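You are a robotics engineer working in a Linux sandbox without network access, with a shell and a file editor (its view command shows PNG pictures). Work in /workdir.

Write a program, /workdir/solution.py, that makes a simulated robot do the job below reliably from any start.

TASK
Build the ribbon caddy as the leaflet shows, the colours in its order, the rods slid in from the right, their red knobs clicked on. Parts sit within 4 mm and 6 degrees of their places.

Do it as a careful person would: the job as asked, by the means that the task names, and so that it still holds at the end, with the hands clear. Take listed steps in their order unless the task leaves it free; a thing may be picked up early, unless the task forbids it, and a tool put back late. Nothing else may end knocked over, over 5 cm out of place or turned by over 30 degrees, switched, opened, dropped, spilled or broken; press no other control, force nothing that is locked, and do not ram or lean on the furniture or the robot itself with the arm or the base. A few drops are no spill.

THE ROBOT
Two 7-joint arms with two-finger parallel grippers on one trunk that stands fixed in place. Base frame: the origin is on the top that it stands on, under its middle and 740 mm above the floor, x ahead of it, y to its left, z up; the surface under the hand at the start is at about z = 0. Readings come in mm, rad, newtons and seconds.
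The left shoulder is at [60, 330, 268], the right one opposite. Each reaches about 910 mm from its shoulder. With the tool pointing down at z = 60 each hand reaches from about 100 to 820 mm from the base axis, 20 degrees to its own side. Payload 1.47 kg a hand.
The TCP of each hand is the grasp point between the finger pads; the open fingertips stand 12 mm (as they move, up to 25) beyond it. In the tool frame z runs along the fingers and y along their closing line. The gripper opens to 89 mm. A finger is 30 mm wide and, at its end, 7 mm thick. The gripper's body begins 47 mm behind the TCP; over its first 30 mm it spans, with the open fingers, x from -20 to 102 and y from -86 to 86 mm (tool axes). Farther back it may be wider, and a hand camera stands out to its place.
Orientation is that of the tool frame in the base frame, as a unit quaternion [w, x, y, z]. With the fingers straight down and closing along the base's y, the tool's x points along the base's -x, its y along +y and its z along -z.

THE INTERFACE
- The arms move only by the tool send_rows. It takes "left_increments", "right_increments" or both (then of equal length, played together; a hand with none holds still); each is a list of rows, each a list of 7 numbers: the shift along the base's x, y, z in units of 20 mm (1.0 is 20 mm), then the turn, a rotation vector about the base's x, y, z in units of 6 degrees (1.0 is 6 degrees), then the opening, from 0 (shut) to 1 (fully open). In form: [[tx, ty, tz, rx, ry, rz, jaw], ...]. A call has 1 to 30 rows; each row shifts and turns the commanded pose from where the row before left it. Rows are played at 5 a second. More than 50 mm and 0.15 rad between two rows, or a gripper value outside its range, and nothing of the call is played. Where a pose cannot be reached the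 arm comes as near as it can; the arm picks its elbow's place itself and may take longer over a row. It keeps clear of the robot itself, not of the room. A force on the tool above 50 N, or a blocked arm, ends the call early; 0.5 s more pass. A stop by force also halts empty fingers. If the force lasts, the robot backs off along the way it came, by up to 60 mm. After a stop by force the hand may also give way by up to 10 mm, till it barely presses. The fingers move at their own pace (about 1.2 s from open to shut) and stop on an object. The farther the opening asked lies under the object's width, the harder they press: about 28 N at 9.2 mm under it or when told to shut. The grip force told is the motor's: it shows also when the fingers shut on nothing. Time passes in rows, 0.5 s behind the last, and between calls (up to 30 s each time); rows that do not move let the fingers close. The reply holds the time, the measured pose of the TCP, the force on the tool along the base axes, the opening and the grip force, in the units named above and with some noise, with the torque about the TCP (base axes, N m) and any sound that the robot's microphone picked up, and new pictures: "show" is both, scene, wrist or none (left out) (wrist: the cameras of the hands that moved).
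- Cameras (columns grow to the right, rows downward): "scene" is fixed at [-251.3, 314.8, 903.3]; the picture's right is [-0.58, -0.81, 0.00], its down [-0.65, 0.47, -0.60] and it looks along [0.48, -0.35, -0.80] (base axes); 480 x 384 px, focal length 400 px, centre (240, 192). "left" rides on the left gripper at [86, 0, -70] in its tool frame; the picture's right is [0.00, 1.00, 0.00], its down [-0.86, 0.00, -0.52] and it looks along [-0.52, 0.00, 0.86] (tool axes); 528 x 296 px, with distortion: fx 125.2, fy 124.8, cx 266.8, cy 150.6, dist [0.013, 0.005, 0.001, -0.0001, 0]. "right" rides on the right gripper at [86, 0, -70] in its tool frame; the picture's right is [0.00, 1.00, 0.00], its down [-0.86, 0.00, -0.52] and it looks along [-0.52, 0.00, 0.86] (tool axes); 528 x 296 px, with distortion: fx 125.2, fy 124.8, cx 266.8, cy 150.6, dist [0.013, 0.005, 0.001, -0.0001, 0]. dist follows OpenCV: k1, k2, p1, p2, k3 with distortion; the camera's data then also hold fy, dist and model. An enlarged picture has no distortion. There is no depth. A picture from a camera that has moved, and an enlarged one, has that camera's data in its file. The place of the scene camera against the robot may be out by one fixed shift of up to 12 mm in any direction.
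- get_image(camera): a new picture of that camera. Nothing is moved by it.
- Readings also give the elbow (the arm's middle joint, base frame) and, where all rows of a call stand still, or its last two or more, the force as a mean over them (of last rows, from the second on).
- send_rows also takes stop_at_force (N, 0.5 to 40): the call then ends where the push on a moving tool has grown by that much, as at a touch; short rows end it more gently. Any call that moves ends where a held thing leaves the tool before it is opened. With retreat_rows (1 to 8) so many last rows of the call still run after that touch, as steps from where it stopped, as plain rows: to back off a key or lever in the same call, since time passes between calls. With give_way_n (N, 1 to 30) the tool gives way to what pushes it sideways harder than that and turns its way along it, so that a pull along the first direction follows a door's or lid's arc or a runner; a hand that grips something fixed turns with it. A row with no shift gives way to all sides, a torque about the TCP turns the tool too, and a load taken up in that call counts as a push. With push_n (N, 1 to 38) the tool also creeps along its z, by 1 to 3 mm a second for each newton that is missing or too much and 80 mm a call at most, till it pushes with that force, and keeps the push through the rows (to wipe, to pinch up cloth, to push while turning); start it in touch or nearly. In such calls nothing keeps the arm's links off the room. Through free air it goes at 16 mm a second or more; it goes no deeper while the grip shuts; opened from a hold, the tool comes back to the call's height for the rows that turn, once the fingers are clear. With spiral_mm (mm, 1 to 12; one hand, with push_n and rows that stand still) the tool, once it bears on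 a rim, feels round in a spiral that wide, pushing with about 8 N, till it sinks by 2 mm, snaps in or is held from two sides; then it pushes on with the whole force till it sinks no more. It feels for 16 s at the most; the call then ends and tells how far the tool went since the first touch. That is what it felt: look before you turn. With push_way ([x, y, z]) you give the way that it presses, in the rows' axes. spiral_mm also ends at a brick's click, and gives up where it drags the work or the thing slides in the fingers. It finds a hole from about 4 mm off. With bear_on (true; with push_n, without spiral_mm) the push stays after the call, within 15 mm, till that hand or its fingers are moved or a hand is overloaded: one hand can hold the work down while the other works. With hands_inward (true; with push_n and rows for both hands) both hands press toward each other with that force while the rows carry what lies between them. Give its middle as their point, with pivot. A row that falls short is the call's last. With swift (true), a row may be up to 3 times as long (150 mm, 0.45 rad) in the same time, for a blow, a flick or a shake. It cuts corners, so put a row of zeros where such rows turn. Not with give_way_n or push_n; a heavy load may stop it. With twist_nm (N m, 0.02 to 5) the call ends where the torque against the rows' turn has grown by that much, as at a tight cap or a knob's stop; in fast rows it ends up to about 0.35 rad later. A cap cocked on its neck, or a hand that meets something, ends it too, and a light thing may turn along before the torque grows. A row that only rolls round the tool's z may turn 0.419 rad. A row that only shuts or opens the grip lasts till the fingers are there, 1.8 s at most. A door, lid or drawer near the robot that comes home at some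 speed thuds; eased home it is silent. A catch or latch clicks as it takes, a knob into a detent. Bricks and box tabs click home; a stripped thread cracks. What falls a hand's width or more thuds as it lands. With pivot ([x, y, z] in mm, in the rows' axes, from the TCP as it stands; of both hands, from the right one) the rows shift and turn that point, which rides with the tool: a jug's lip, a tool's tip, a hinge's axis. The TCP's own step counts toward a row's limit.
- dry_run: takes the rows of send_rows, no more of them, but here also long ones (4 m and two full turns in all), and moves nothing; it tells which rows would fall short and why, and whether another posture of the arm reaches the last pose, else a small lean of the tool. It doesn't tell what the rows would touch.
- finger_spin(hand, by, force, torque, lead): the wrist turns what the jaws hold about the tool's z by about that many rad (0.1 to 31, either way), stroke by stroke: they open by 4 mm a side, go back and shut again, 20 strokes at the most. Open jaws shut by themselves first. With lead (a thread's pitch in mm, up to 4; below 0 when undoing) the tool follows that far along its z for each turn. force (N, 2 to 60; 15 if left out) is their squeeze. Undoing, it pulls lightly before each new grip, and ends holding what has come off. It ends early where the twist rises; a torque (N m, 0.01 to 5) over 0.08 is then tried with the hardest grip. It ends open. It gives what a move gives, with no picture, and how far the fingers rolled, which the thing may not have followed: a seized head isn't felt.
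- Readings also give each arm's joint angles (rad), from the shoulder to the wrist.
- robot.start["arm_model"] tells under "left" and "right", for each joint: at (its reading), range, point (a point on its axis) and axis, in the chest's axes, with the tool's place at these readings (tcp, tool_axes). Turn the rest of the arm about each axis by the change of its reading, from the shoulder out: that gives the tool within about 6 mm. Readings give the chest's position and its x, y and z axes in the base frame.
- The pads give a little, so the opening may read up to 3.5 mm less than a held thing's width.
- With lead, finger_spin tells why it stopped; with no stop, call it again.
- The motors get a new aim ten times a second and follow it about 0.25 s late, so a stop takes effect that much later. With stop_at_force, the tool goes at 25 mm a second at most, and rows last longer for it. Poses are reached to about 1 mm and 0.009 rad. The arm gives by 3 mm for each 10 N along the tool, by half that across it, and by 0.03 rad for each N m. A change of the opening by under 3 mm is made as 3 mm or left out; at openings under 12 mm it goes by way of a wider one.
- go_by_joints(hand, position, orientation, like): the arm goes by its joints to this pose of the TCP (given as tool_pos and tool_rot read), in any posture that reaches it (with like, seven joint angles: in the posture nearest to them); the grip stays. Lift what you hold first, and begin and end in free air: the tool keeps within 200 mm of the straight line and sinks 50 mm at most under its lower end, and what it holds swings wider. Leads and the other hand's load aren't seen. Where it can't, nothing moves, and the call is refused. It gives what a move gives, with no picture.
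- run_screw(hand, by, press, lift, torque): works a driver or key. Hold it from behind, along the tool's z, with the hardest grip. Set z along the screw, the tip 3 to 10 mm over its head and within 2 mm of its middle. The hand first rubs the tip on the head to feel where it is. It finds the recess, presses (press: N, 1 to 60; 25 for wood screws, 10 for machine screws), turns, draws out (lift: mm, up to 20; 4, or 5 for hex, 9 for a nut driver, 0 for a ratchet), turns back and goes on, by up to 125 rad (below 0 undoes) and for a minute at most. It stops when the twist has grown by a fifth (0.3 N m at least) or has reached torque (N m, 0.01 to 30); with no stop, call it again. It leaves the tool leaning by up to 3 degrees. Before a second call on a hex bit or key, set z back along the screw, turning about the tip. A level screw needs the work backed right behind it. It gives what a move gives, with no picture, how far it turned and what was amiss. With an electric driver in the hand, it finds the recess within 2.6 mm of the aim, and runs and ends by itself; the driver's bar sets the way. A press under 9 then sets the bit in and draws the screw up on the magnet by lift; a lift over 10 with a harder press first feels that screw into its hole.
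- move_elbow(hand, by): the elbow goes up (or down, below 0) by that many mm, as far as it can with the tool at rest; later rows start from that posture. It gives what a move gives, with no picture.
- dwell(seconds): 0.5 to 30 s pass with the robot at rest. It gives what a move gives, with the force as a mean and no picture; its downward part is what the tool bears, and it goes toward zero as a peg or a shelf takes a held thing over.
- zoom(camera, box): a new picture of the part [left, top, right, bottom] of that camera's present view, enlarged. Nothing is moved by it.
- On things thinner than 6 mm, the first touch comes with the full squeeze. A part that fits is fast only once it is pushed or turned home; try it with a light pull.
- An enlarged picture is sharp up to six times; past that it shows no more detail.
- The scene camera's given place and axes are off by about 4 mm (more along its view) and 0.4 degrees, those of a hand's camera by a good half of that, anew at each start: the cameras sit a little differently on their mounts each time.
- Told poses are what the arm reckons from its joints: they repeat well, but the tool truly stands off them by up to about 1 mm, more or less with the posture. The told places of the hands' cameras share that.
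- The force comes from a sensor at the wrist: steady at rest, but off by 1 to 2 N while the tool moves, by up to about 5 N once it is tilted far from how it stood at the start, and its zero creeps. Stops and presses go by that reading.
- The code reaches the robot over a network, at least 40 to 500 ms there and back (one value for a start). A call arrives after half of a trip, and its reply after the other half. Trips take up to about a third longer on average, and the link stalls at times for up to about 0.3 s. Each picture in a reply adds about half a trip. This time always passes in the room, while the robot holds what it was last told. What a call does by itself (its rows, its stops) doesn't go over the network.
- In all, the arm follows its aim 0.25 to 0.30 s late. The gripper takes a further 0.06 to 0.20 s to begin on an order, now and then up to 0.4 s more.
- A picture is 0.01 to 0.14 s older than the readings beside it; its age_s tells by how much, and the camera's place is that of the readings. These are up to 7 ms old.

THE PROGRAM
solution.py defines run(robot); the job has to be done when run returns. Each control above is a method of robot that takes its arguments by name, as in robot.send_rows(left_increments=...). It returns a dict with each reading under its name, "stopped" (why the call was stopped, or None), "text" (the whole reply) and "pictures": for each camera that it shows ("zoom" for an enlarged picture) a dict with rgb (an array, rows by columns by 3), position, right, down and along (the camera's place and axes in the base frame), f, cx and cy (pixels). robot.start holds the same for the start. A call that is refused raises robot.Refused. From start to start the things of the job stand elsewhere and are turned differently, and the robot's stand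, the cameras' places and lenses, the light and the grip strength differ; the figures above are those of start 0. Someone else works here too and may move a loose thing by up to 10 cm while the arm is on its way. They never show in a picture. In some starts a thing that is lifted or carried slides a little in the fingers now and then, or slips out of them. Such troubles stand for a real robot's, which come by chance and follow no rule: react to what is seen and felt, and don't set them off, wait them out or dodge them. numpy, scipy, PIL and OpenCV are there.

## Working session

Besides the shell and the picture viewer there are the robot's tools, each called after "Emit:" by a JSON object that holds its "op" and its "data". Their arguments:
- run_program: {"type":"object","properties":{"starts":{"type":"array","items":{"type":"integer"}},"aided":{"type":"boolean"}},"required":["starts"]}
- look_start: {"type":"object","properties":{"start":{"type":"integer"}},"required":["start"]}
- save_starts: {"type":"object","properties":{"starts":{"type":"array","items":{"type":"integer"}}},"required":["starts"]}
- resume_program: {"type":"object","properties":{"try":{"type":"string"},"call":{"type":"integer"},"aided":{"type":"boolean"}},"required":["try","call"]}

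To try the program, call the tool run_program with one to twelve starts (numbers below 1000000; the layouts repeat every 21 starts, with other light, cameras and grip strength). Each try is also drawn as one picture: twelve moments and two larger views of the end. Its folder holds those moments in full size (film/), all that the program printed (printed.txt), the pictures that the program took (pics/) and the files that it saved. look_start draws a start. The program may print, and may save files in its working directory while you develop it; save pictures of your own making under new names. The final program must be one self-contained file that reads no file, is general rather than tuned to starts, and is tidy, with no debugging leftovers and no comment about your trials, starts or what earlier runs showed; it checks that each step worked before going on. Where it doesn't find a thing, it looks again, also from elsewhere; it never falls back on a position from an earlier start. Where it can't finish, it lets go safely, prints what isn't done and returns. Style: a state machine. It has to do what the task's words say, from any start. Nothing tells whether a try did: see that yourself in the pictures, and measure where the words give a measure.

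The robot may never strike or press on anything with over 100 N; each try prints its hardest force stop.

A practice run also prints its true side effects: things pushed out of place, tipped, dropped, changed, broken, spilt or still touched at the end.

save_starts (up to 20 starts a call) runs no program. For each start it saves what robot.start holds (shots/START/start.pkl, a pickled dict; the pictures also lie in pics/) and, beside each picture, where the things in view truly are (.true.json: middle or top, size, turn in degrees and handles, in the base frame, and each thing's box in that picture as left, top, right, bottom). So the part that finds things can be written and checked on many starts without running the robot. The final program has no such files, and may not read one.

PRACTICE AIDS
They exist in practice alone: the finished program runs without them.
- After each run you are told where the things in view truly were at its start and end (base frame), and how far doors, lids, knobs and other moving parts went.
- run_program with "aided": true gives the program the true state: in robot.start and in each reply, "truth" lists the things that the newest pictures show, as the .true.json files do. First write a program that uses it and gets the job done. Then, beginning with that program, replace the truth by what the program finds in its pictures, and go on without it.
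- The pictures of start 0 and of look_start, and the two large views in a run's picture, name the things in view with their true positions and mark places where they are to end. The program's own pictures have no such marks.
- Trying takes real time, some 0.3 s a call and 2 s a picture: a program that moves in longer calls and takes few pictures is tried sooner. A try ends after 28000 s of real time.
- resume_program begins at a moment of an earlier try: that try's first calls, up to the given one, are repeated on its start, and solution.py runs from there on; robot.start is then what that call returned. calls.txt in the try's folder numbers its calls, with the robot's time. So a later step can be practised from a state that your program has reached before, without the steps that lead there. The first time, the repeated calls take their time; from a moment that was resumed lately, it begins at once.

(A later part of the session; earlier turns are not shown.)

Emit:
{"op": "run_program", "data": {"starts": [88,93,94,100], "aided": true}}

```text
start 88: the program ran to its end; ended at 2134 s after 1222 calls; force stops 0; side effects: none; picture: runs/050_start88/film.png
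truly, at the start (base frame, mm): caddy base middle [252.0, -131.0, 20.0], turned 89.0 degrees; end panel middle [260.0, -377.0, 40.0], turned -20.0 degrees; slotted bar middle [421.0, 198.0, 12.0], turned -94.0 degrees; end panel middle [243.0, -422.0, 40.0], turned -20.0 degrees; slotted bar middle [476.0, 133.0, 12.0], turned -82.0 degrees; satin ribbon reel middle [306.0, 204.0, 31.0], turned -180.0 degrees; satin ribbon reel middle [178.0, 140.0, 31.0], turned -179.0 degrees; satin ribbon reel middle [306.0, 116.0, 31.0], turned -180.0 degrees; satin ribbon reel middle [176.0, 228.0, 31.0], turned -179.0 degrees; satin ribbon reel middle [306.0, 292.0, 31.0], turned -180.0 degrees; satin ribbon reel middle [179.0, 96.0, 31.0], turned -179.0 degrees; satin ribbon reel middle [306.0, 160.0, 31.0], turned -180.0 degrees; satin ribbon reel middle [177.0, 184.0, 31.0], turned -179.0 degrees; satin ribbon reel middle [306.0, 248.0, 31.0], turned -180.0 degrees; satin ribbon reel middle [180.0, 52.0, 31.0], turned -179.0 degrees; reel rod middle [411.0, -345.0, 17.0], turned 176.0 degrees
truly, at the end (base frame, mm): caddy base middle [316.0, -80.0, 20.0], turned -97.0 degrees; end panel middle [329.0, 28.0, 46.0], turned -7.0 degrees; slotted bar middle [236.0, -70.0, 40.0], turned -97.0 degrees; end panel middle [302.0, -188.0, 46.0], turned -7.0 degrees; slotted bar middle [395.0, -91.0, 40.0], turned -97.0 degrees; satin ribbon reel middle [287.0, 0.0, 51.0], turned -7.0 degrees; satin ribbon reel middle [282.0, -36.0, 51.0], turned -7.0 degrees; satin ribbon reel middle [277.0, -74.0, 51.0], turned 173.0 degrees; satin ribbon reel middle [272.0, -113.0, 51.0], turned -7.0 degrees; satin ribbon reel middle [267.0, -150.0, 51.0], turned -7.0 degrees; satin ribbon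 reel middle [364.0, -8.0, 51.0], turned -7.0 degrees; satin ribbon reel middle [360.0, -46.0, 51.0], turned 173.0 degrees; satin ribbon reel middle [354.0, -84.0, 51.0], turned -7.0 degrees; satin ribbon reel middle [350.0, -123.0, 51.0], turned -7.0 degrees; satin ribbon reel middle [345.0, -160.0, 51.0], turned -7.0 degrees; reel rod middle [353.0, -88.0, 52.0], turned 173.0 degrees
GRASP: the end panel slipped out of the fingers
GRASP: the end panel slipped out of the fingers
GRASP: the pink reel slipped out of the fingers
ALIGN: the pink reel has slid in the fingers
GRASP: the rod slipped out of the fingers
GRASP: the knob slipped out of the fingers
GRASP: the slotted bar slipped out of the fingers
The ribbon caddy is built.

start 93: the program ran to its end; ended at 2471 s after 1167 calls; force stops 0; side effects: none; picture: runs/050_start93/film.png
truly, at the start (base frame, mm): caddy base middle [293.0, -97.0, 20.0], turned -174.0 degrees; end panel middle [295.0, -317.0, 40.0], turned 0.0 degrees; slotted bar middle [420.0, 160.0, 12.0], turned -90.0 degrees; end panel middle [296.0, -365.0, 40.0], turned 0.0 degrees; slotted bar middle [465.0, 265.0, 12.0], turned -87.0 degrees; satin ribbon reel middle [359.0, 181.0, 31.0], turned -177.0 degrees; satin ribbon reel middle [212.0, 175.0, 31.0], turned 166.0 degrees; satin ribbon reel middle [363.0, 93.0, 31.0], turned -177.0 degrees; satin ribbon reel middle [234.0, 260.0, 31.0], turned 166.0 degrees; satin ribbon reel middle [354.0, 269.0, 31.0], turned -177.0 degrees; satin ribbon reel middle [201.0, 132.0, 31.0], turned 166.0 degrees; satin ribbon reel middle [361.0, 137.0, 31.0], turned -177.0 degrees; satin ribbon reel middle [223.0, 217.0, 31.0], turned 166.0 degrees; satin ribbon reel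 middle [356.0, 225.0, 31.0], turned -177.0 degrees; satin ribbon reel middle [190.0, 90.0, 31.0], turned 166.0 degrees; reel rod middle [422.0, -394.0, 17.0], turned -179.0 degrees
truly, at the end (base frame, mm): caddy base middle [285.0, -108.0, 20.0], turned -90.0 degrees; end panel middle [285.0, 1.0, 46.0], turned 0.0 degrees; slotted bar middle [365.0, -107.0, 40.0], turned -90.0 degrees; end panel middle [285.0, -217.0, 46.0], turned 0.0 degrees; slotted bar middle [205.0, -109.0, 40.0], turned 90.0 degrees; satin ribbon reel middle [245.0, -32.0, 51.0], turned 0.0 degrees; satin ribbon reel middle [246.0, -69.0, 51.0], turned 1.0 degrees; satin ribbon reel middle [246.0, -109.0, 51.0], turned 0.0 degrees; satin ribbon reel middle [246.0, -147.0, 51.0], turned 0.0 degrees; satin ribbon reel middle [246.0, -185.0, 51.0], turned 0.0 degrees; satin ribbon reel middle [323.0, -33.0, 51.0], turned 0.0 degrees; satin ribbon reel middle [323.0, -70.0, 51.0], turned 0.0 degrees; satin ribbon reel middle [324.0, -107.0, 51.0], turned 0.0 degrees; satin ribbon reel middle [324.0, -147.0, 51.0], turned 0.0 degrees; satin ribbon reel middle [324.0, -185.0, 51.0], turned 0.0 degrees; reel rod middle [324.0, -111.0, 52.0], turned -180.0 degrees
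GRASP: the end panel slipped out of the fingers
GRASP: the teal reel slipped out of the fingers
GRASP: the rod slipped out of the fingers
GRASP: the knob slipped out of the fingers
GRASP: the slotted bar slipped out of the fingers
The ribbon caddy is built.

start 94: the program ran to its end; ended at 1943 s after 1193 calls; force stops 1, the hardest at 50 N; side effects: none; picture: runs/050_start94/film.png
truly, at the start (base frame, mm): caddy base middle [204.0, 71.0, 20.0], turned -109.0 degrees; end panel middle [286.0, -146.0, 40.0], turned -3.0 degrees; slotted bar middle [420.0, 360.0, 12.0], turned -90.0 degrees; end panel middle [284.0, -194.0, 40.0], turned -3.0 degrees; slotted bar middle [478.0, 339.0, 12.0], turned -95.0 degrees; satin ribbon reel middle [351.0, 387.0, 31.0], turned -177.0 degrees; satin ribbon reel middle [192.0, 380.0, 31.0], turned -164.0 degrees; satin ribbon reel middle [356.0, 299.0, 31.0], turned -177.0 degrees; satin ribbon reel middle [168.0, 464.0, 31.0], turned -164.0 degrees; satin ribbon reel middle [347.0, 475.0, 31.0], turned -177.0 degrees; satin ribbon reel middle [205.0, 337.0, 31.0], turned -164.0 degrees; satin ribbon reel middle [354.0, 343.0, 31.0], turned -177.0 degrees; satin ribbon reel middle [180.0, 422.0, 31.0], turned -164.0 degrees; satin ribbon reel middle [349.0, 431.0, 31.0], turned -177.0 degrees; satin ribbon reel middle [217.0, 295.0, 31.0], turned -164.0 degrees; reel rod middle [417.0, -187.0, 17.0], turned 179.0 degrees
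truly, at the end (base frame, mm): caddy base middle [275.0, 61.0, 20.0], turned -90.0 degrees; end panel middle [274.0, 170.0, 46.0], turned 0.0 degrees; slotted bar middle [194.0, 61.0, 40.0], turned -90.0 degrees; end panel middle [274.0, -48.0, 46.0], turned 0.0 degrees; slotted bar middle [354.0, 60.0, 40.0], turned -90.0 degrees; satin ribbon reel middle [236.0, 137.0, 51.0], turned 0.0 degrees; satin ribbon reel middle [236.0, 99.0, 51.0], turned 180.0 degrees; satin ribbon reel middle [236.0, 60.0, 51.0], turned 0.0 degrees; satin ribbon reel middle [236.0, 23.0, 51.0], turned 0.0 degrees; satin ribbon reel middle [235.0, -16.0, 51.0], turned 0.0 degrees; satin ribbon reel middle [314.0, 137.0, 51.0], turned 0.0 degrees; satin ribbon reel middle [314.0, 99.0, 51.0], turned 0.0 degrees; satin ribbon reel middle [314.0, 62.0, 51.0], turned 0.0 degrees; satin ribbon reel middle [314.0, 22.0, 51.0], turned 0.0 degrees; satin ribbon reel middle [314.0, -16.0, 51.0], turned 0.0 degrees; reel rod middle [313.0, 58.0, 52.0], turned 180.0 degrees
GRASP: the end panel slipped out of the fingers
GRASP: the yellow reel slipped out of the fingers
GRASP: the rod slipped out of the fingers
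GRASP: the knob slipped out of the fingers
CHOOSE: the knob cannot be gripped as it lies
CHOOSE: the knob cannot be gripped as it lies
GRASP: the slotted bar slipped out of the fingers
The ribbon caddy is built.

start 100: the program ran to its end; ended at 2049 s after 1143 calls; force stops 0; side effects: none; picture: runs/050_start100/film.png
truly, at the start (base frame, mm): caddy base middle [236.0, 122.0, 20.0], turned -3.0 degrees; end panel middle [226.0, -74.0, 40.0], turned -26.0 degrees; slotted bar middle [161.0, 422.0, 12.0], turned -88.0 degrees; end panel middle [205.0, -117.0, 40.0], turned -26.0 degrees; slotted bar middle [507.0, 528.0, 12.0], turned -164.0 degrees; satin ribbon reel middle [335.0, 359.0, 31.0], turned 175.0 degrees; satin ribbon reel middle [240.0, 517.0, 31.0], turned 179.0 degrees; satin ribbon reel middle [328.0, 272.0, 31.0], turned 175.0 degrees; satin ribbon reel middle [241.0, 605.0, 31.0], turned 179.0 degrees; satin ribbon reel middle [343.0, 447.0, 31.0], turned 175.0 degrees; satin ribbon reel middle [239.0, 473.0, 31.0], turned 179.0 degrees; satin ribbon reel middle [331.0, 316.0, 31.0], turned 175.0 degrees; satin ribbon reel middle [240.0, 561.0, 31.0], turned 179.0 degrees; satin ribbon reel middle [339.0, 403.0, 31.0], turned 175.0 degrees; satin ribbon reel middle [238.0, 429.0, 31.0], turned 179.0 degrees; reel rod middle [409.0, -133.0, 17.0], turned -171.0 degrees
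truly, at the end (base frame, mm): caddy base middle [285.0, 110.0, 20.0], turned -97.0 degrees; end panel middle [298.0, 218.0, 46.0], turned -7.0 degrees; slotted bar middle [364.0, 100.0, 40.0], turned 83.0 degrees; end panel middle [272.0, 1.0, 46.0], turned -7.0 degrees; slotted bar middle [205.0, 119.0, 40.0], turned 83.0 degrees; satin ribbon reel middle [255.0, 190.0, 51.0], turned 173.0 degrees; satin ribbon reel middle [251.0, 153.0, 51.0], turned -7.0 degrees; satin ribbon reel middle [247.0, 114.0, 51.0], turned 175.0 degrees; satin ribbon reel middle [242.0, 76.0, 51.0], turned 174.0 degrees; satin ribbon reel middle [237.0, 38.0, 51.0], turned 173.0 degrees; satin ribbon reel middle [333.0, 181.0, 51.0], turned -7.0 degrees; satin ribbon reel middle [329.0, 144.0, 51.0], turned 173.0 degrees; satin ribbon reel middle [324.0, 106.0, 51.0], turned -7.0 degrees; satin ribbon reel middle [319.0, 67.0, 51.0], turned 173.0 degrees; satin ribbon reel middle [315.0, 29.0, 51.0], turned -7.0 degrees; reel rod middle [323.0, 102.0, 52.0], turned -7.0 degrees
GRASP: the end panel slipped out of the fingers
GRASP: the blue reel slipped out of the fingers
GRASP: the rod slipped out of the fingers
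GRASP: the rod is not where it had been seen
GRASP: the knob slipped out of the fingers
GRASP: the slotted bar slipped out of the fingers
The ribbon caddy is built.
```

```bash
cd /workdir; grep -n 'TEXT' runs/050_start94/log.txt | cut -c1-260; grep -n -A34 'DROP knob' runs/050_start94/log.txt | cut -c1-200; for s in 88 93 94 100; do echo == $s; grep -h 'DROP\|   find.* [24] \|-> spot\|HAND_OVER' runs/050_start$s/log.txt | cut -c1-110; done
```

```text
66:   TEXT 136 send_rows  ['heard: thud']
173:   TEXT 331 send_rows stopped in row 1 (right hand): the force on the tool passed its limit at 50 N (the readings are from after the stop); the commanded pose is now the measured one ['stops so far: 1, the hardest at 50 N']
174:   TEXT 332 send_rows  ['stops so far: 1, the hardest at 50 N']
175:   TEXT 333 send_rows  ['stops so far: 1, the hardest at 50 N']
177:   TEXT 334 go_by_joints  ['stops so far: 1, the hardest at 50 N']
178:   TEXT 335 go_by_joints  ['stops so far: 1, the hardest at 50 N']
181:   TEXT 337 send_rows  ['stops so far: 1, the hardest at 50 N']
185:   TEXT 340 send_rows  ['stops so far: 1, the hardest at 50 N']
186:   TEXT 341 send_rows  ['stops so far: 1, the hardest at 50 N']
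187:   TEXT 342 send_rows  ['stops so far: 1, the hardest at 50 N']
188:   TEXT 343 send_rows  ['stops so far: 1, the hardest at 50 N']
189:   TEXT 344 send_rows  ['stops so far: 1, the hardest at 50 N']
191:   TEXT 345 send_rows  ['stops so far: 1, the hardest at 50 N']
192:   TEXT 346 send_rows  ['stops so far: 1, the hardest at 50 N']
199:   TEXT 349 go_by_joints  ['stops so far: 1, the hardest at 50 N']
200:   TEXT 350 send_rows  ['stops so far: 1, the hardest at 50 N']
202:   TEXT 352 send_rows  ['stops so far: 1, the hardest at 50 N']
205:   TEXT 354 send_rows  ['stops so far: 1, the hardest at 50 N']
208:   TEXT 356 send_rows  ['stops so far: 1, the hardest at 50 N']
209:   TEXT 357 send_rows  ['stops so far: 1, the hardest at 50 N']
210:   TEXT 358 send_rows  ['stops so far: 1, the hardest at 50 N']
212:   TEXT 359 go_by_joints  ['stops so far: 1, the hardest at 50 N']
213:   TEXT 360 go_by_joints  ['stops so far: 1, the hardest at 50 N']
214:   TEXT 361 go_by_joints  ['stops so far: 1, the hardest at 50 N']
217:   TEXT 363 send_rows  ['stops so far: 1, the hardest at 50 N']
221:   TEXT 366 send_rows  ['stops so far: 1, the hardest at 50 N']
222:   TEXT 367 send_rows  ['stops so far: 1, the hardest at 50 N']
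223:   TEXT 368 send_rows  ['stops so far: 1, the hardest at 50 N']
224:   TEXT 369 send_rows  ['stops so far: 1, the hardest at 50 N']
225:   TEXT 370 send_rows  ['stops so far: 1, the hardest at 50 N']
227:   TEXT 371 send_rows  ['stops so far: 1, the hardest at 50 N']
228:   TEXT 372 send_rows  ['stops so far: 1, the hardest at 50 N']
235:   TEXT 375 go_by_joints  ['stops so far: 1, the hardest at 50 N']
236:   TEXT 376 go_by_joints  ['stops so far: 1, the hardest at 50 N']
237:   TEXT 377 go_by_joints  ['stops so far: 1, the hardest at 50 N']
238:   TEXT 378 send_rows  ['stops so far: 1, the hardest at 50 N']
240:   TEXT 380 send_rows  ['stops so far: 1, the hardest at 50 N']
243:   TEXT 382 send_rows  ['stops so far: 1, the hardest at 50 N']
246:   TEXT 384 send_rows  ['stops so far: 1, the hardest at 50 N']
247:   TEXT 385 send_rows  ['stops so far: 1, the hardest at 50 N']
248:   TEXT 386 send_rows  ['stops so far: 1, the hardest at 50 N']
250:   TEXT 387 go_by_joints  ['stops so far: 1, the hardest at 50 N']
252:   TEXT 388 go_by_joints  ['stops so far: 1, the hardest at 50 N']
253:   TEXT 389 go_by_joints  ['stops so far: 1, the hardest at 50 N']
254:   TEXT 390 go_by_joints  ['stops so far: 1, the hardest at 50 N']
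255:   TEXT 391 go_by_joints  ['stops so far: 1, the hardest at 50 N']
256:   TEXT 392 go_by_joints  ['stops so far: 1, the hardest at 50 N']
259:   TEXT 394 send_rows  ['stops so far: 1, the hardest at 50 N']
263:   TEXT 397 send_rows  ['stops so far: 1, the hardest at 50 N']
264:   TEXT 398 send_rows  ['stops so far: 1, the hardest at 50 N']
265:   TEXT 399 send_rows  ['stops so far: 1, the hardest at 50 N']
266:   TEXT 400 send_rows  ['stops so far: 1, the hardest at 50 N']
267:   TEXT 401 send_rows  ['stops so far: 1, the hardest at 50 N']
269:   TEXT 402 send_rows  ['stops so far: 1, the hardest at 50 N']
270:   TEXT 403 send_rows  ['stops so far: 1, the hardest at 50 N']
277:   TEXT 406 go_by_joints  ['stops so far: 1, the hardest at 50 N']
278:   TEXT 407 send_rows  ['stops so far: 1, the hardest at 50 N']
280:   TEXT 409 send_rows  ['stops so far: 1, the hardest at 50 N']
283:   TEXT 411 send_rows  ['stops so far: 1, the hardest at 50 N']
286:   TEXT 413 send_rows  ['stops so far: 1, the hardest at 50 N']
287:   TEXT 414 send_rows  ['stops so far: 1, the hardest at 50 N']
288:   TEXT 415 send_rows  ['stops so far: 1, the hardest at 50 N']
290:   TEXT 416 send_rows  ['stops so far: 1, the hardest at 50 N']
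291:   TEXT 417 dwell  ['stops so far: 1, the hardest at 50 N']
292:   TEXT 418 send_rows  ['stops so far: 1, the hardest at 50 N']
296:   TEXT 419 go_by_joints  ['stops so far: 1, the hardest at 50 N']
297:   TEXT 420 dwell  ['stops so far: 1, the hardest at 50 N']
298:   TEXT 422 go_by_joints  ['stops so far: 1, the hardest at 50 N']
299:   TEXT 423 dwell  ['stops so far: 1, the hardest at 50 N']
300:   TEXT 425 go_by_joints  ['stops so far: 1, the hardest at 50 N']
301:   TEXT 426 dwell  ['stops so far: 1, the hardest at 50 N']
302:   TEXT 428 go_by_joints  ['stops so far: 1, the hardest at 50 N']
303:   TEXT 429 dwell  ['stops so far: 1, the hardest at 50 N']
304:   TEXT 431 go_by_joints  ['stops so far: 1, the hardest at 50 N']
305:   TEXT 432 dwell  ['stops so far: 1, the hardest at 50 N']
306:   TEXT 434 go_by_joints  ['stops so far: 1, the hardest at 50 N']
307:   TEXT 435 dwell  ['stops so far: 1, the hardest at 50 N']
308:   TEXT 437 go_by_joints  ['stops so far: 1, the hardest at 50 N']
309:   TEXT 438 dwell  ['stops so far: 1, the hardest at 50 N']
310:   TEXT 440 go_by_joints  ['stops so far: 1, the hardest at 50 N']
311:   TEXT 441 dwell  ['stops so far: 1, the hardest at 50 N']
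312:   TEXT 443 go_by_joints  ['stops so far: 1, the hardest at 50 N']
313:   TEXT 444 dwell  ['stops so far: 1, the hardest at 50 N']
314:   TEXT 446 go_by_joints  ['stops so far: 1, the hardest at 50 N']
315:   TEXT 447 dwell  ['stops so far: 1, the hardest at 50 N']
316:   TEXT 449 go_by_joints  ['stops so far: 1, the hardest at 50 N']
317:   TEXT 450 go_by_joints  ['stops so far: 1, the hardest at 50 N']
318:   TEXT 451 go_by_joints  ['stops so far: 1, the hardest at 50 N']
319:   TEXT 452 dwell  ['stops so far: 1, the hardest at 50 N']
320:   TEXT 454 go_by_joints  ['stops so far: 1, the hardest at 50 N']
321:   TEXT 455 dwell  ['stops so far: 1, the hardest at 50 N']
322:   TEXT 457 go_by_joints  ['stops so far: 1, the hardest at 50 N']
323:   TEXT 458 dwell  ['stops so far: 1, the hardest at 50 N']
324:   TEXT 460 go_by_joints  ['stops so far: 1, the hardest at 50 N']
325:   TEXT 461 dwell  ['stops so far: 1, the hardest at 50 N']
328:   TEXT 463 go_by_joints  ['stops so far: 1, the hardest at 50 N']
329:   TEXT 464 dwell  ['stops so far: 1, the hardest at 50 N']
330:   TEXT 466 go_by_joints  ['stops so far: 1, the hardest at 50 N']
331:   TEXT 467 dwell  ['stops so far: 1, the hardest at 50 N']
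337:   TEXT 469 go_by_joints  ['stops so far: 1, the hardest at 50 N']
338:   TEXT 470 send_rows  ['stops so far: 1, the hardest at 50 N']
340:   TEXT 472 send_rows  ['stops so far: 1, the hardest at 50 N']
343:   TEXT 474 send_rows  ['stops so far: 1, the hardest at 50 N']
346:   TEXT 476 send_rows  ['stops so far: 1, the hardest at 50 N']
347:   TEXT 477 send_rows  ['stops so far: 1, the hardest at 50 N']
348:   TEXT 478 send_rows  ['stops so far: 1, the hardest at 50 N']
350:   TEXT 479 go_by_joints  ['stops so far: 1, the hardest at 50 N']
351:   TEXT 480 go_by_joints  ['stops so far: 1, the hardest at 50 N']
352:   TEXT 481 go_by_joints  ['stops so far: 1, the hardest at 50 N']
355:   TEXT 483 send_rows  ['stops so far: 1, the hardest at 50 N']
359:   TEXT 486 send_rows  ['stops so far: 1, the hardest at 50 N']
360:   TEXT 487 send_rows  ['stops so far: 1, the hardest at 50 N']
361:   TEXT 488 send_rows  ['stops so far: 1, the hardest at 50 N']
362:   TEXT 489 send_rows  ['stops so far: 1, the hardest at 50 N']
363:   TEXT 490 send_rows  ['stops so far: 1, the hardest at 50 N']
365:   TEXT 491 send_rows  ['stops so far: 1, the hardest at 50 N']
366:   TEXT 492 send_rows  ['stops so far: 1, the hardest at 50 N']
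373:   TEXT 495 go_by_joints  ['stops so far: 1, the hardest at 50 N']
374:   TEXT 496 go_by_joints  ['stops so far: 1, the hardest at 50 N']
375:   TEXT 497 go_by_joints  ['stops so far: 1, the hardest at 50 N']
376:   TEXT 498 send_rows  ['stops so far: 1, the hardest at 50 N']
378:   TEXT 500 send_rows  ['stops so far: 1, the hardest at 50 N']
381:   TEXT 502 send_rows  ['stops so far: 1, the hardest at 50 N']
384:   TEXT 504 send_rows  ['stops so far: 1, the hardest at 50 N']
385:   TEXT 505 send_rows  ['stops so far: 1, the hardest at 50 N']
386:   TEXT 506 send_rows  ['stops so far: 1, the hardest at 50 N']
388:   TEXT 507 go_by_joints  ['stops so far: 1, the hardest at 50 N']
390:   TEXT 508 go_by_joints  ['stops so far: 1, the hardest at 50 N']
391:   TEXT 509 go_by_joints  ['stops so far: 1, the hardest at 50 N']
392:   TEXT 510 go_by_joints  ['stops so far: 1, the hardest at 50 N']
393:   TEXT 511 go_by_joints  ['stops so far: 1, the hardest at 50 N']
394:   TEXT 512 go_by_joints  ['stops so far: 1, the hardest at 50 N']
397:   TEXT 514 send_rows  ['stops so far: 1, the hardest at 50 N']
401:   TEXT 517 send_rows  ['stops so far: 1, the hardest at 50 N']
402:   TEXT 518 send_rows  ['stops so far: 1, the hardest at 50 N']
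403:   TEXT 519 send_rows  ['stops so far: 1, the hardest at 50 N']
404:   TEXT 520 send_rows  ['stops so far: 1, the hardest at 50 N']
405:   TEXT 521 send_rows  ['stops so far: 1, the hardest at 50 N']
407:   TEXT 522 send_rows  ['stops so far: 1, the hardest at 50 N']
408:   TEXT 523 send_rows  ['stops so far: 1, the hardest at 50 N']
415:   TEXT 526 go_by_joints  ['stops so far: 1, the hardest at 50 N']
416:   TEXT 527 go_by_joints  ['stops so far: 1, the hardest at 50 N']
417:   TEXT 528 send_rows  ['stops so far: 1, the hardest at 50 N']
419:   TEXT 530 send_rows  ['stops so far: 1, the hardest at 50 N']
422:   TEXT 532 send_rows  ['stops so far: 1, the hardest at 50 N']
425:   TEXT 534 send_rows  ['stops so far: 1, the hardest at 50 N']
426:   TEXT 535 send_rows  ['stops so far: 1, the hardest at 50 N']
427:   TEXT 536 send_rows  ['stops so far: 1, the hardest at 50 N']
429:   TEXT 537 go_by_joints  ['stops so far: 1, the hardest at 50 N']
430:   TEXT 538 go_by_joints  ['stops so far: 1, the hardest at 50 N']
433:   TEXT 540 send_rows  ['stops so far: 1, the hardest at 50 N']
437:   TEXT 543 send_rows  ['stops so far: 1, the hardest at 50 N']
438:   TEXT 544 send_rows  ['stops so far: 1, the hardest at 50 N']
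439:   TEXT 545 send_rows  ['stops so far: 1, the hardest at 50 N']
440:   TEXT 546 send_rows  ['stops so far: 1, the hardest at 50 N']
441:   TEXT 547 send_rows  ['stops so far: 1, the hardest at 50 N']
443:   TEXT 548 send_rows  ['stops so far: 1, the hardest at 50 N']
444:   TEXT 549 send_rows  ['stops so far: 1, the hardest at 50 N']
451:   TEXT 552 go_by_joints  ['stops so far: 1, the hardest at 50 N']
452:   TEXT 553 go_by_joints  ['stops so far: 1, the hardest at 50 N']
453:   TEXT 554 send_rows  ['stops so far: 1, the hardest at 50 N']
455:   TEXT 556 send_rows  ['stops so far: 1, the hardest at 50 N']
458:   TEXT 558 send_rows  ['stops so far: 1, the hardest at 50 N']
461:   TEXT 560 send_rows  ['stops so far: 1, the hardest at 50 N']
462:   TEXT 561 send_rows  ['stops so far: 1, the hardest at 50 N']
463:   TEXT 562 send_rows  ['stops so far: 1, the hardest at 50 N']
465:   TEXT 563 send_rows  ['heard: thud', 'stops so far: 1, the hardest at 50 N']
466:   TEXT 564 dwell  ['stops so far: 1, the hardest at 50 N']
467:   TEXT 565 send_rows  ['stops so far: 1, the hardest at 50 N']
470:   TEXT 566 send_rows  ['stops so far: 1, the hardest at 50 N']
472:   TEXT 567 go_by_joints  ['stops so far: 1, the hardest at 50 N']
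473:   TEXT 568 go_by_joints  ['stops so far: 1, the hardest at 50 N']
474:   TEXT 569 dwell  ['stops so far: 1, the hardest at 50 N']
475:   TEXT 571 go_by_joints  ['stops so far: 1, the hardest at 50 N']
476:   TEXT 572 dwell  ['stops so far: 1, the hardest at 50 N']
477:   TEXT 574 go_by_joints  ['stops so far: 1, the hardest at 50 N']
478:   TEXT 575 dwell  ['stops so far: 1, the hardest at 50 N']
479:   TEXT 577 go_by_joints  ['stops so far: 1, the hardest at 50 N']
480:   TEXT 578 dwell  ['stops so far: 1, the hardest at 50 N']
481:   TEXT 580 go_by_joints  ['stops so far: 1, the hardest at 50 N']
482:   TEXT 581 dwell  ['stops so far: 1, the hardest at 50 N']
483:   TEXT 583 go_by_joints  ['stops so far: 1, the hardest at 50 N']
484:   TEXT 584 dwell  ['stops so far: 1, the hardest at 50 N']
485:   TEXT 586 go_by_joints  ['stops so far: 1, the hardest at 50 N']
486:   TEXT 587 dwell  ['stops so far: 1, the hardest at 50 N']
487:   TEXT 589 go_by_joints  ['stops so far: 1, the hardest at 50 N']
488:   TEXT 590 dwell  ['stops so far: 1, the hardest at 50 N']
489:   TEXT 592 go_by_joints  ['stops so far: 1, the hardest at 50 N']
490:   TEXT 593 dwell  ['stops so far: 1, the hardest at 50 N']
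491:   TEXT 595 go_by_joints  ['stops so far: 1, the hardest at 50 N']
492:   TEXT 596 dwell  ['stops so far: 1, the hardest at 50 N']
493:   TEXT 598 go_by_joints  ['stops so far: 1, the hardest at 50 N']
494:   TEXT 599 go_by_joints  ['stops so far: 1, the hardest at 50 N']
495:   TEXT 600 go_by_joints  ['stops so far: 1, the hardest at 50 N']
496:   TEXT 601 dwell  ['stops so far: 1, the hardest at 50 N']
497:   TEXT 603 go_by_joints  ['stops so far: 1, the hardest at 50 N']
498:   TEXT 604 dwell  ['stops so far: 1, the hardest at 50 N']
499:   TEXT 606 go_by_joints  ['stops so far: 1, the hardest at 50 N']
500:   TEXT 607 dwell  ['stops so far: 1, the hardest at 50 N']
501:   TEXT 609 go_by_joints  ['stops so far: 1, the hardest at 50 N']
502:   TEXT 610 dwell  ['stops so far: 1, the hardest at 50 N']
505:   TEXT 612 go_by_joints  ['stops so far: 1, the hardest at 50 N']
506:   TEXT 613 dwell  ['stops so far: 1, the hardest at 50 N']
507:   TEXT 615 go_by_joints  ['stops so far: 1, the hardest at 50 N']
508:   TEXT 616 dwell  ['stops so far: 1, the hardest at 50 N']
510:   TEXT 618 go_by_joints  ['stops so far: 1, the hardest at 50 N']
511:   TEXT 619 go_by_joints  ['stops so far: 1, the hardest at 50 N']
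512:   TEXT 620 dwell  ['stops so far: 1, the hardest at 50 N']
513:   TEXT 622 go_by_joints  ['stops so far: 1, the hardest at 50 N']
514:   TEXT 623 dwell  ['stops so far: 1, the hardest at 50 N']
520:   TEXT 625 go_by_joints  ['stops so far: 1, the hardest at 50 N']
521:   TEXT 626 send_rows  ['stops so far: 1, the hardest at 50 N']
523:   TEXT 628 send_rows  ['stops so far: 1, the hardest at 50 N']
526:   TEXT 630 send_rows  ['stops so far: 1, the hardest at 50 N']
529:   TEXT 632 send_rows  ['stops so far: 1, the hardest at 50 N']
530:   TEXT 633 send_rows  ['stops so far: 1, the hardest at 50 N']
531:   TEXT 634 send_rows  ['stops so far: 1, the hardest at 50 N']
< truncated lines 219-505 >
...  ['stops so far: 1, the hardest at 50 N']
928:   TEXT 1014 send_rows  ['stops so far: 1, the hardest at 50 N']
930:   TEXT 1015 send_rows  ['stops so far: 1, the hardest at 50 N']
931:   TEXT 1016 send_rows  ['stops so far: 1, the hardest at 50 N']
933:   TEXT 1017 send_rows  ['stops so far: 1, the hardest at 50 N']
935:   TEXT 1018 send_rows  ['stops so far: 1, the hardest at 50 N']
936:   TEXT 1019 send_rows  ['stops so far: 1, the hardest at 50 N']
937:   TEXT 1020 send_rows  ['stops so far: 1, the hardest at 50 N']
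938:   TEXT 1021 send_rows  ['stops so far: 1, the hardest at 50 N']
939:   TEXT 1022 send_rows  ['stops so far: 1, the hardest at 50 N']
940:   TEXT 1023 send_rows  ['stops so far: 1, the hardest at 50 N']
941:   TEXT 1024 send_rows  ['heard: snap', 'stops so far: 1, the hardest at 50 N']
942:   TEXT 1025 send_rows  ['stops so far: 1, the hardest at 50 N']
943:   TEXT 1026 send_rows  ['stops so far: 1, the hardest at 50 N']
944:   TEXT 1027 send_rows  ['stops so far: 1, the hardest at 50 N']
945:   TEXT 1028 send_rows  ['stops so far: 1, the hardest at 50 N']
946:   TEXT 1029 send_rows  ['stops so far: 1, the hardest at 50 N']
947:   TEXT 1030 send_rows  ['stops so far: 1, the hardest at 50 N']
954:   TEXT 1033 go_by_joints  ['stops so far: 1, the hardest at 50 N']
955:   TEXT 1034 go_by_joints  ['stops so far: 1, the hardest at 50 N']
956:   TEXT 1035 go_by_joints  ['stops so far: 1, the hardest at 50 N']
957:   TEXT 1036 send_rows  ['stops so far: 1, the hardest at 50 N']
959:   TEXT 1038 send_rows  ['stops so far: 1, the hardest at 50 N']
962:   TEXT 1040 send_rows  ['stops so far: 1, the hardest at 50 N']
965:   TEXT 1042 send_rows  ['stops so far: 1, the hardest at 50 N']
966:   TEXT 1043 send_rows  ['stops so far: 1, the hardest at 50 N']
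967:   TEXT 1044 send_rows  ['stops so far: 1, the hardest at 50 N']
969:   TEXT 1045 go_by_joints  ['stops so far: 1, the hardest at 50 N']
971:   TEXT 1046 go_by_joints  ['stops so far: 1, the hardest at 50 N']
972:   TEXT 1047 go_by_joints  ['stops so far: 1, the hardest at 50 N']
973:   TEXT 1048 dwell  ['stops so far: 1, the hardest at 50 N']
975:   TEXT 1050 send_rows  ['stops so far: 1, the hardest at 50 N']
979:   TEXT 1053 send_rows  ['stops so far: 1, the hardest at 50 N']
980:   TEXT 1054 send_rows  ['stops so far: 1, the hardest at 50 N']
981:   TEXT 1055 send_rows  ['stops so far: 1, the hardest at 50 N']
982:   TEXT 1056 send_rows  ['stops so far: 1, the hardest at 50 N']
983:   TEXT 1057 send_rows  ['stops so far: 1, the hardest at 50 N']
985:   TEXT 1058 send_rows  ['stops so far: 1, the hardest at 50 N']
987:   TEXT 1059 send_rows  ['stops so far: 1, the hardest at 50 N']
989:   TEXT 1060 send_rows  ['stops so far: 1, the hardest at 50 N']
991:   TEXT 1061 send_rows  ['stops so far: 1, the hardest at 50 N']
993:   TEXT 1062 send_rows stopped in row 10 (left hand): it sank and bears again, or is held from two sides; the commanded pose is now the measured one ['the left tool went since the first touch: [-0.6, 0.2, -6.7]', 'stops so far: 1, the hardest at 50 N']
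994:   TEXT 1063 send_rows  ['stops so far: 1, the hardest at 50 N']
995:   TEXT 1064 send_rows  ['stops so far: 1, the hardest at 50 N']
996:   TEXT 1065 send_rows  ['stops so far: 1, the hardest at 50 N']
998:   TEXT 1066 go_by_joints  ['stops so far: 1, the hardest at 50 N']
999:   TEXT 1067 go_by_joints  ['stops so far: 1, the hardest at 50 N']
1000:   TEXT 1068 go_by_joints  ['stops so far: 1, the hardest at 50 N']
1001:   TEXT 1069 dwell  ['stops so far: 1, the hardest at 50 N']
1002:   TEXT 1071 go_by_joints  ['stops so far: 1, the hardest at 50 N']
1003:   TEXT 1072 dwell  ['stops so far: 1, the hardest at 50 N']
1009:   TEXT 1074 go_by_joints  ['stops so far: 1, the hardest at 50 N']
1010:   TEXT 1075 send_rows  ['stops so far: 1, the hardest at 50 N']
1012:   TEXT 1077 send_rows  ['stops so far: 1, the hardest at 50 N']
1015:   TEXT 1079 send_rows  ['stops so far: 1, the hardest at 50 N']
1018:   TEXT 1081 send_rows  ['stops so far: 1, the hardest at 50 N']
1019:   TEXT 1082 send_rows  ['stops so far: 1, the hardest at 50 N']
1020:   TEXT 1083 send_rows  ['stops so far: 1, the hardest at 50 N']
1022:   TEXT 1084 send_rows  ['heard: thud', 'stops so far: 1, the hardest at 50 N']
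1023:   TEXT 1085 dwell  ['stops so far: 1, the hardest at 50 N']
1024:   TEXT 1086 send_rows  ['stops so far: 1, the hardest at 50 N']
1028:   TEXT 1087 go_by_joints  ['stops so far: 1, the hardest at 50 N']
1029:   TEXT 1088 dwell  ['stops so far: 1, the hardest at 50 N']
1030:   TEXT 1090 go_by_joints  ['stops so far: 1, the hardest at 50 N']
1031:   TEXT 1091 dwell  ['stops so far: 1, the hardest at 50 N']
1032:   TEXT 1093 go_by_joints  ['stops so far: 1, the hardest at 50 N']
1033:   TEXT 1094 dwell  ['stops so far: 1, the hardest at 50 N']
1034:   TEXT 1096 go_by_joints  ['stops so far: 1, the hardest at 50 N']
1035:   TEXT 1097 dwell  ['stops so far: 1, the hardest at 50 N']
1036:   TEXT 1099 go_by_joints  ['stops so far: 1, the hardest at 50 N']
1037:   TEXT 1100 dwell  ['stops so far: 1, the hardest at 50 N']
1038:   TEXT 1102 go_by_joints  ['stops so far: 1, the hardest at 50 N']
1039:   TEXT 1103 go_by_joints  ['stops so far: 1, the hardest at 50 N']
1040:   TEXT 1104 go_by_joints  ['stops so far: 1, the hardest at 50 N']
1041:   TEXT 1105 dwell  ['stops so far: 1, the hardest at 50 N']
1042:   TEXT 1107 go_by_joints  ['stops so far: 1, the hardest at 50 N']
1043:   TEXT 1108 dwell  ['stops so far: 1, the hardest at 50 N']
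1044:   TEXT 1110 go_by_joints  ['stops so far: 1, the hardest at 50 N']
1045:   TEXT 1111 dwell  ['stops so far: 1, the hardest at 50 N']
1046:   TEXT 1113 go_by_joints  ['stops so far: 1, the hardest at 50 N']
1047:   TEXT 1114 dwell  ['stops so far: 1, the hardest at 50 N']
1048:   TEXT 1116 go_by_joints  ['stops so far: 1, the hardest at 50 N']
1049:   TEXT 1117 dwell  ['stops so far: 1, the hardest at 50 N']
1050:   TEXT 1119 go_by_joints  ['stops so far: 1, the hardest at 50 N']
1051:   TEXT 1120 dwell  ['stops so far: 1, the hardest at 50 N']
1052:   TEXT 1122 go_by_joints  ['stops so far: 1, the hardest at 50 N']
1053:   TEXT 1123 go_by_joints  ['stops so far: 1, the hardest at 50 N']
1054:   TEXT 1124 go_by_joints  ['stops so far: 1, the hardest at 50 N']
1055:   TEXT 1125 dwell  ['stops so far: 1, the hardest at 50 N']
1056:   TEXT 1127 go_by_joints  ['stops so far: 1, the hardest at 50 N']
1057:   TEXT 1128 dwell  ['stops so far: 1, the hardest at 50 N']
1058:   TEXT 1130 go_by_joints  ['stops so far: 1, the hardest at 50 N']
1059:   TEXT 1131 dwell  ['stops so far: 1, the hardest at 50 N']
1062:   TEXT 1133 go_by_joints  ['stops so far: 1, the hardest at 50 N']
1063:   TEXT 1134 dwell  ['stops so far: 1, the hardest at 50 N']
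1064:   TEXT 1136 go_by_joints  ['stops so far: 1, the hardest at 50 N']
1065:   TEXT 1137 dwell  ['stops so far: 1, the hardest at 50 N']
1071:   TEXT 1139 go_by_joints  ['stops so far: 1, the hardest at 50 N']
1072:   TEXT 1140 send_rows  ['stops so far: 1, the hardest at 50 N']
1074:   TEXT 1142 send_rows  ['stops so far: 1, the hardest at 50 N']
1077:   TEXT 1144 send_rows  ['stops so far: 1, the hardest at 50 N']
1080:   TEXT 1146 send_rows  ['stops so far: 1, the hardest at 50 N']
1081:   TEXT 1147 send_rows  ['stops so far: 1, the hardest at 50 N']
1082:   TEXT 1148 send_rows  ['stops so far: 1, the hardest at 50 N']
1084:   TEXT 1149 go_by_joints  ['stops so far: 1, the hardest at 50 N']
1085:   TEXT 1150 go_by_joints  ['stops so far: 1, the hardest at 50 N']
1086:   TEXT 1151 go_by_joints  ['stops so far: 1, the hardest at 50 N']
1088:   TEXT 1152 go_by_joints  ['stops so far: 1, the hardest at 50 N']
1089:   TEXT 1153 go_by_joints  ['stops so far: 1, the hardest at 50 N']
1090:   TEXT 1154 dwell  ['stops so far: 1, the hardest at 50 N']
1092:   TEXT 1156 send_rows  ['stops so far: 1, the hardest at 50 N']
1098:   TEXT 1159 send_rows  ['stops so far: 1, the hardest at 50 N']
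1099:   TEXT 1160 send_rows  ['stops so far: 1, the hardest at 50 N']
1100:   TEXT 1161 send_rows  ['stops so far: 1, the hardest at 50 N']
1101:   TEXT 1162 send_rows  ['stops so far: 1, the hardest at 50 N']
1102:   TEXT 1163 send_rows  ['stops so far: 1, the hardest at 50 N']
1104:   TEXT 1164 send_rows  ['stops so far: 1, the hardest at 50 N']
1106:   TEXT 1165 send_rows  ['stops so far: 1, the hardest at 50 N']
1108:   TEXT 1166 send_rows  ['stops so far: 1, the hardest at 50 N']
1110:   TEXT 1167 send_rows stopped in row 10 (left hand): it sank and bears again, or is held from two sides; the commanded pose is now the measured one ['the left tool went since the first touch: [-0.6, 0.6, -18.3]', 'stops so far: 1, the hardest at 50 N']
1111:   TEXT 1168 send_rows  ['stops so far: 1, the hardest at 50 N']
1112:   TEXT 1169 send_rows  ['stops so far: 1, the hardest at 50 N']
1113:   TEXT 1170 send_rows  ['stops so far: 1, the hardest at 50 N']
1115:   TEXT 1171 go_by_joints  ['stops so far: 1, the hardest at 50 N']
1116:   TEXT 1172 go_by_joints  ['stops so far: 1, the hardest at 50 N']
1117:   TEXT 1173 go_by_joints  ['stops so far: 1, the hardest at 50 N']
1118:   TEXT 1174 go_by_joints  ['stops so far: 1, the hardest at 50 N']
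1119:   TEXT 1175 dwell  ['stops so far: 1, the hardest at 50 N']
1120:   TEXT 1177 go_by_joints  ['stops so far: 1, the hardest at 50 N']
1121:   TEXT 1178 dwell  ['stops so far: 1, the hardest at 50 N']
1126:   TEXT 1180 go_by_joints  ['stops so far: 1, the hardest at 50 N']
1127:   TEXT 1181 dwell  ['stops so far: 1, the hardest at 50 N']
1128:   TEXT 1183 go_by_joints  ['stops so far: 1, the hardest at 50 N']
1129:   TEXT 1184 dwell  ['stops so far: 1, the hardest at 50 N']
1150:   TEXT 1186 go_by_joints  ['stops so far: 1, the hardest at 50 N']
1151:   TEXT 1187 go_by_joints  ['stops so far: 1, the hardest at 50 N']
1152:   TEXT 1188 go_by_joints  ['stops so far: 1, the hardest at 50 N']
644:  DROP knob
645-   TEXT 731 send_rows  ['heard: thud', 'stops so far: 1, the hardest at 50 N']
646-   TEXT 732 dwell  ['stops so far: 1, the hardest at 50 N']
647-   TEXT 733 send_rows  ['stops so far: 1, the hardest at 50 N']
648-  !! GRASP the knob slipped out of the fingers
649-[733 1183s] RECOVER
650-[733 1183s] SURVEY
651-   TEXT 734 go_by_joints  ['stops so far: 1, the hardest at 50 N']
652-   TEXT 735 go_by_joints  ['stops so far: 1, the hardest at 50 N']
653-   TEXT 736 dwell  ['stops so far: 1, the hardest at 50 N']
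654-   TEXT 738 go_by_joints  ['stops so far: 1, the hardest at 50 N']
655-   TEXT 739 dwell  ['stops so far: 1, the hardest at 50 N']
656-   TEXT 741 go_by_joints  ['stops so far: 1, the hardest at 50 N']
657-   TEXT 742 dwell  ['stops so far: 1, the hardest at 50 N']
658-   TEXT 744 go_by_joints  ['stops so far: 1, the hardest at 50 N']
659-   TEXT 745 dwell  ['stops so far: 1, the hardest at 50 N']
660-   TEXT 747 go_by_joints  ['stops so far: 1, the hardest at 50 N']
661-   TEXT 748 dwell  ['stops so far: 1, the hardest at 50 N']
662-   TEXT 750 go_by_joints  ['stops so far: 1, the hardest at 50 N']
663-   TEXT 751 dwell  ['stops so far: 1, the hardest at 50 N']
664-   TEXT 753 go_by_joints  ['stops so far: 1, the hardest at 50 N']
665-   TEXT 754 dwell  ['stops so far: 1, the hardest at 50 N']
666-   TEXT 756 go_by_joints  ['stops so far: 1, the hardest at 50 N']
667-   TEXT 757 dwell  ['stops so far: 1, the hardest at 50 N']
668-   TEXT 759 go_by_joints  ['stops so far: 1, the hardest at 50 N']
669-   TEXT 760 dwell  ['stops so far: 1, the hardest at 50 N']
670-   TEXT 762 go_by_joints  ['stops so far: 1, the hardest at 50 N']
671-   TEXT 763 dwell  ['stops so far: 1, the hardest at 50 N']
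672-   TEXT 765 go_by_joints  ['stops so far: 1, the hardest at 50 N']
673-   TEXT 766 dwell  ['stops so far: 1, the hardest at 50 N']
674-   TEXT 768 go_by_joints  ['stops so far: 1, the hardest at 50 N']
675-   TEXT 769 go_by_joints  ['stops so far: 1, the hardest at 50 N']
676-   TEXT 770 go_by_joints  ['stops so far: 1, the hardest at 50 N']
677-   TEXT 771 dwell  ['stops so far: 1, the hardest at 50 N']
678-   TEXT 773 go_by_joints  ['stops so far: 1, the hardest at 50 N']
== 88
  PLAN base [ 252. -132.   23.] -> spot [315. -80.   0.] right grip 1 slant 0/0 [ 0.71 -0.17  0.    2.84 -0.  
   find end panel 2 0.95 [ 266. -379.   41.] s0
  DROP end panel
   find end panel 2 1.22 [ 256. -375.   42.] s0
  DROP pink reel
   find pink reel 2 1.13 [174. 184.  32.] s0
  DROP rod
   find rod 2 0.96 [ 410. -354.   18.] s0
  PLAN knob [ 354. -505.   12.] -> spot [150. -40.   0.] right grip 9 slant 0/0 [-0.54  0.03  0.    2.71 -0.  
  DROP knob
   find knob 2 0.90 [  48. -485.   13.] s1
  PLAN knob [  48. -485.   13.] -> spot [371. 380.  12.] right grip 13 slant 30/15 [-1.77 -0.14  0.    2.86  0
  PLAN knob [ 177. -577.   12.] -> spot [150. -40.   0.] right grip 9 slant 0/0 [-1.13 -0.17  0.    2.94 -0.  
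  DROP slotted bar
   find slotted bar 2 0.72 [476. 133.  12.] s0
   find slotted bar 4 0.70 [476. 133.  13.] s0
== 93
  PLAN base [292. -97.  23.] -> spot [ 285. -110.    0.] right grip 3 slant 0/0 [ 0.69 -0.16  0.    2.83  0.  
  DROP end panel
   find end panel 2 1.00 [ 296. -366.   41.] s0
  DROP teal reel
   find teal reel 2 0.68 [356. 268.  33.] s0
   find teal reel 4 0.90 [356. 268.  32.] s0
  DROP rod
   find rod 2 0.89 [ 479. -412.   18.] s0
  PLAN knob [ 118. -411.   11.] -> spot [270.  80.   0.] right grip 2 slant 30/30 [-1.01 -0.37  0.    3.07  0.
  DROP knob
   find knob 2 0.71 [ 111. -424.   11.] s0
   find knob 4 0.77 [ 111. -424.   11.] s0
  PLAN knob [ 111. -424.   11.] -> spot [270.  80.   0.] right grip 2 slant 30/30 [-1.05 -0.33  0.    3.04 -0.
  PLAN knob [ 330. -587.   12.] -> spot [270.  80.   0.] right grip 3 slant 0/0 [-0.76  0.11  0.    2.6  -0.  
  DROP slotted bar
   find slotted bar 2 0.76 [467. 265.  13.] s0
== 94
  PLAN base [204.  70.  22.] -> spot [275.  60.   0.] left grip 2 slant 0/0 [ 0.99 -0.09  0.    2.76  0.    0.
  DROP end panel
   find end panel 2 1.00 [ 279. -195.   40.] s0
  DROP yellow reel
   find yellow reel 2 0.95 [358. 298.  31.] s0
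  DROP rod
   find rod 2 0.24 [ 422. -203.   17.] s0
   find rod 4 0.58 [ 415. -208.   18.] s0
  DROP knob
   find knob 2 0.74 [ 303. -257.   11.] s0
   find knob 4 0.85 [ 302. -257.   10.] s2
   find knob 2 0.73 [ 302. -257.   11.] s2
   find knob 4 0.86 [ 302. -257.   10.] s2
   find knob 2 0.80 [ 302. -257.   12.] s0
  DROP slotted bar
   find slotted bar 2 0.93 [421. 360.  12.] s0
== 100
  PLAN base [235. 123.  22.] -> spot [285. 110.   0.] left grip 0 slant 0/0 [ 0.96 -0.17  0.    2.85  0.    0.
  DROP end panel
   find end panel 2 1.29 [223. -72.  40.] s0
  DROP blue reel
   find blue reel 2 1.00 [237. 473.  32.] s0
  DROP rod
   find rod 2 0.90 [ 409. -138.   18.] s0
  DROP knob
   find knob 2 0.83 [ 278. -226.   12.] s0
  DROP slotted bar
   find slotted bar 2 0.68 [159. 423.  12.] s0
   find slotted bar 4 0.76 [159. 422.  12.] s0
```

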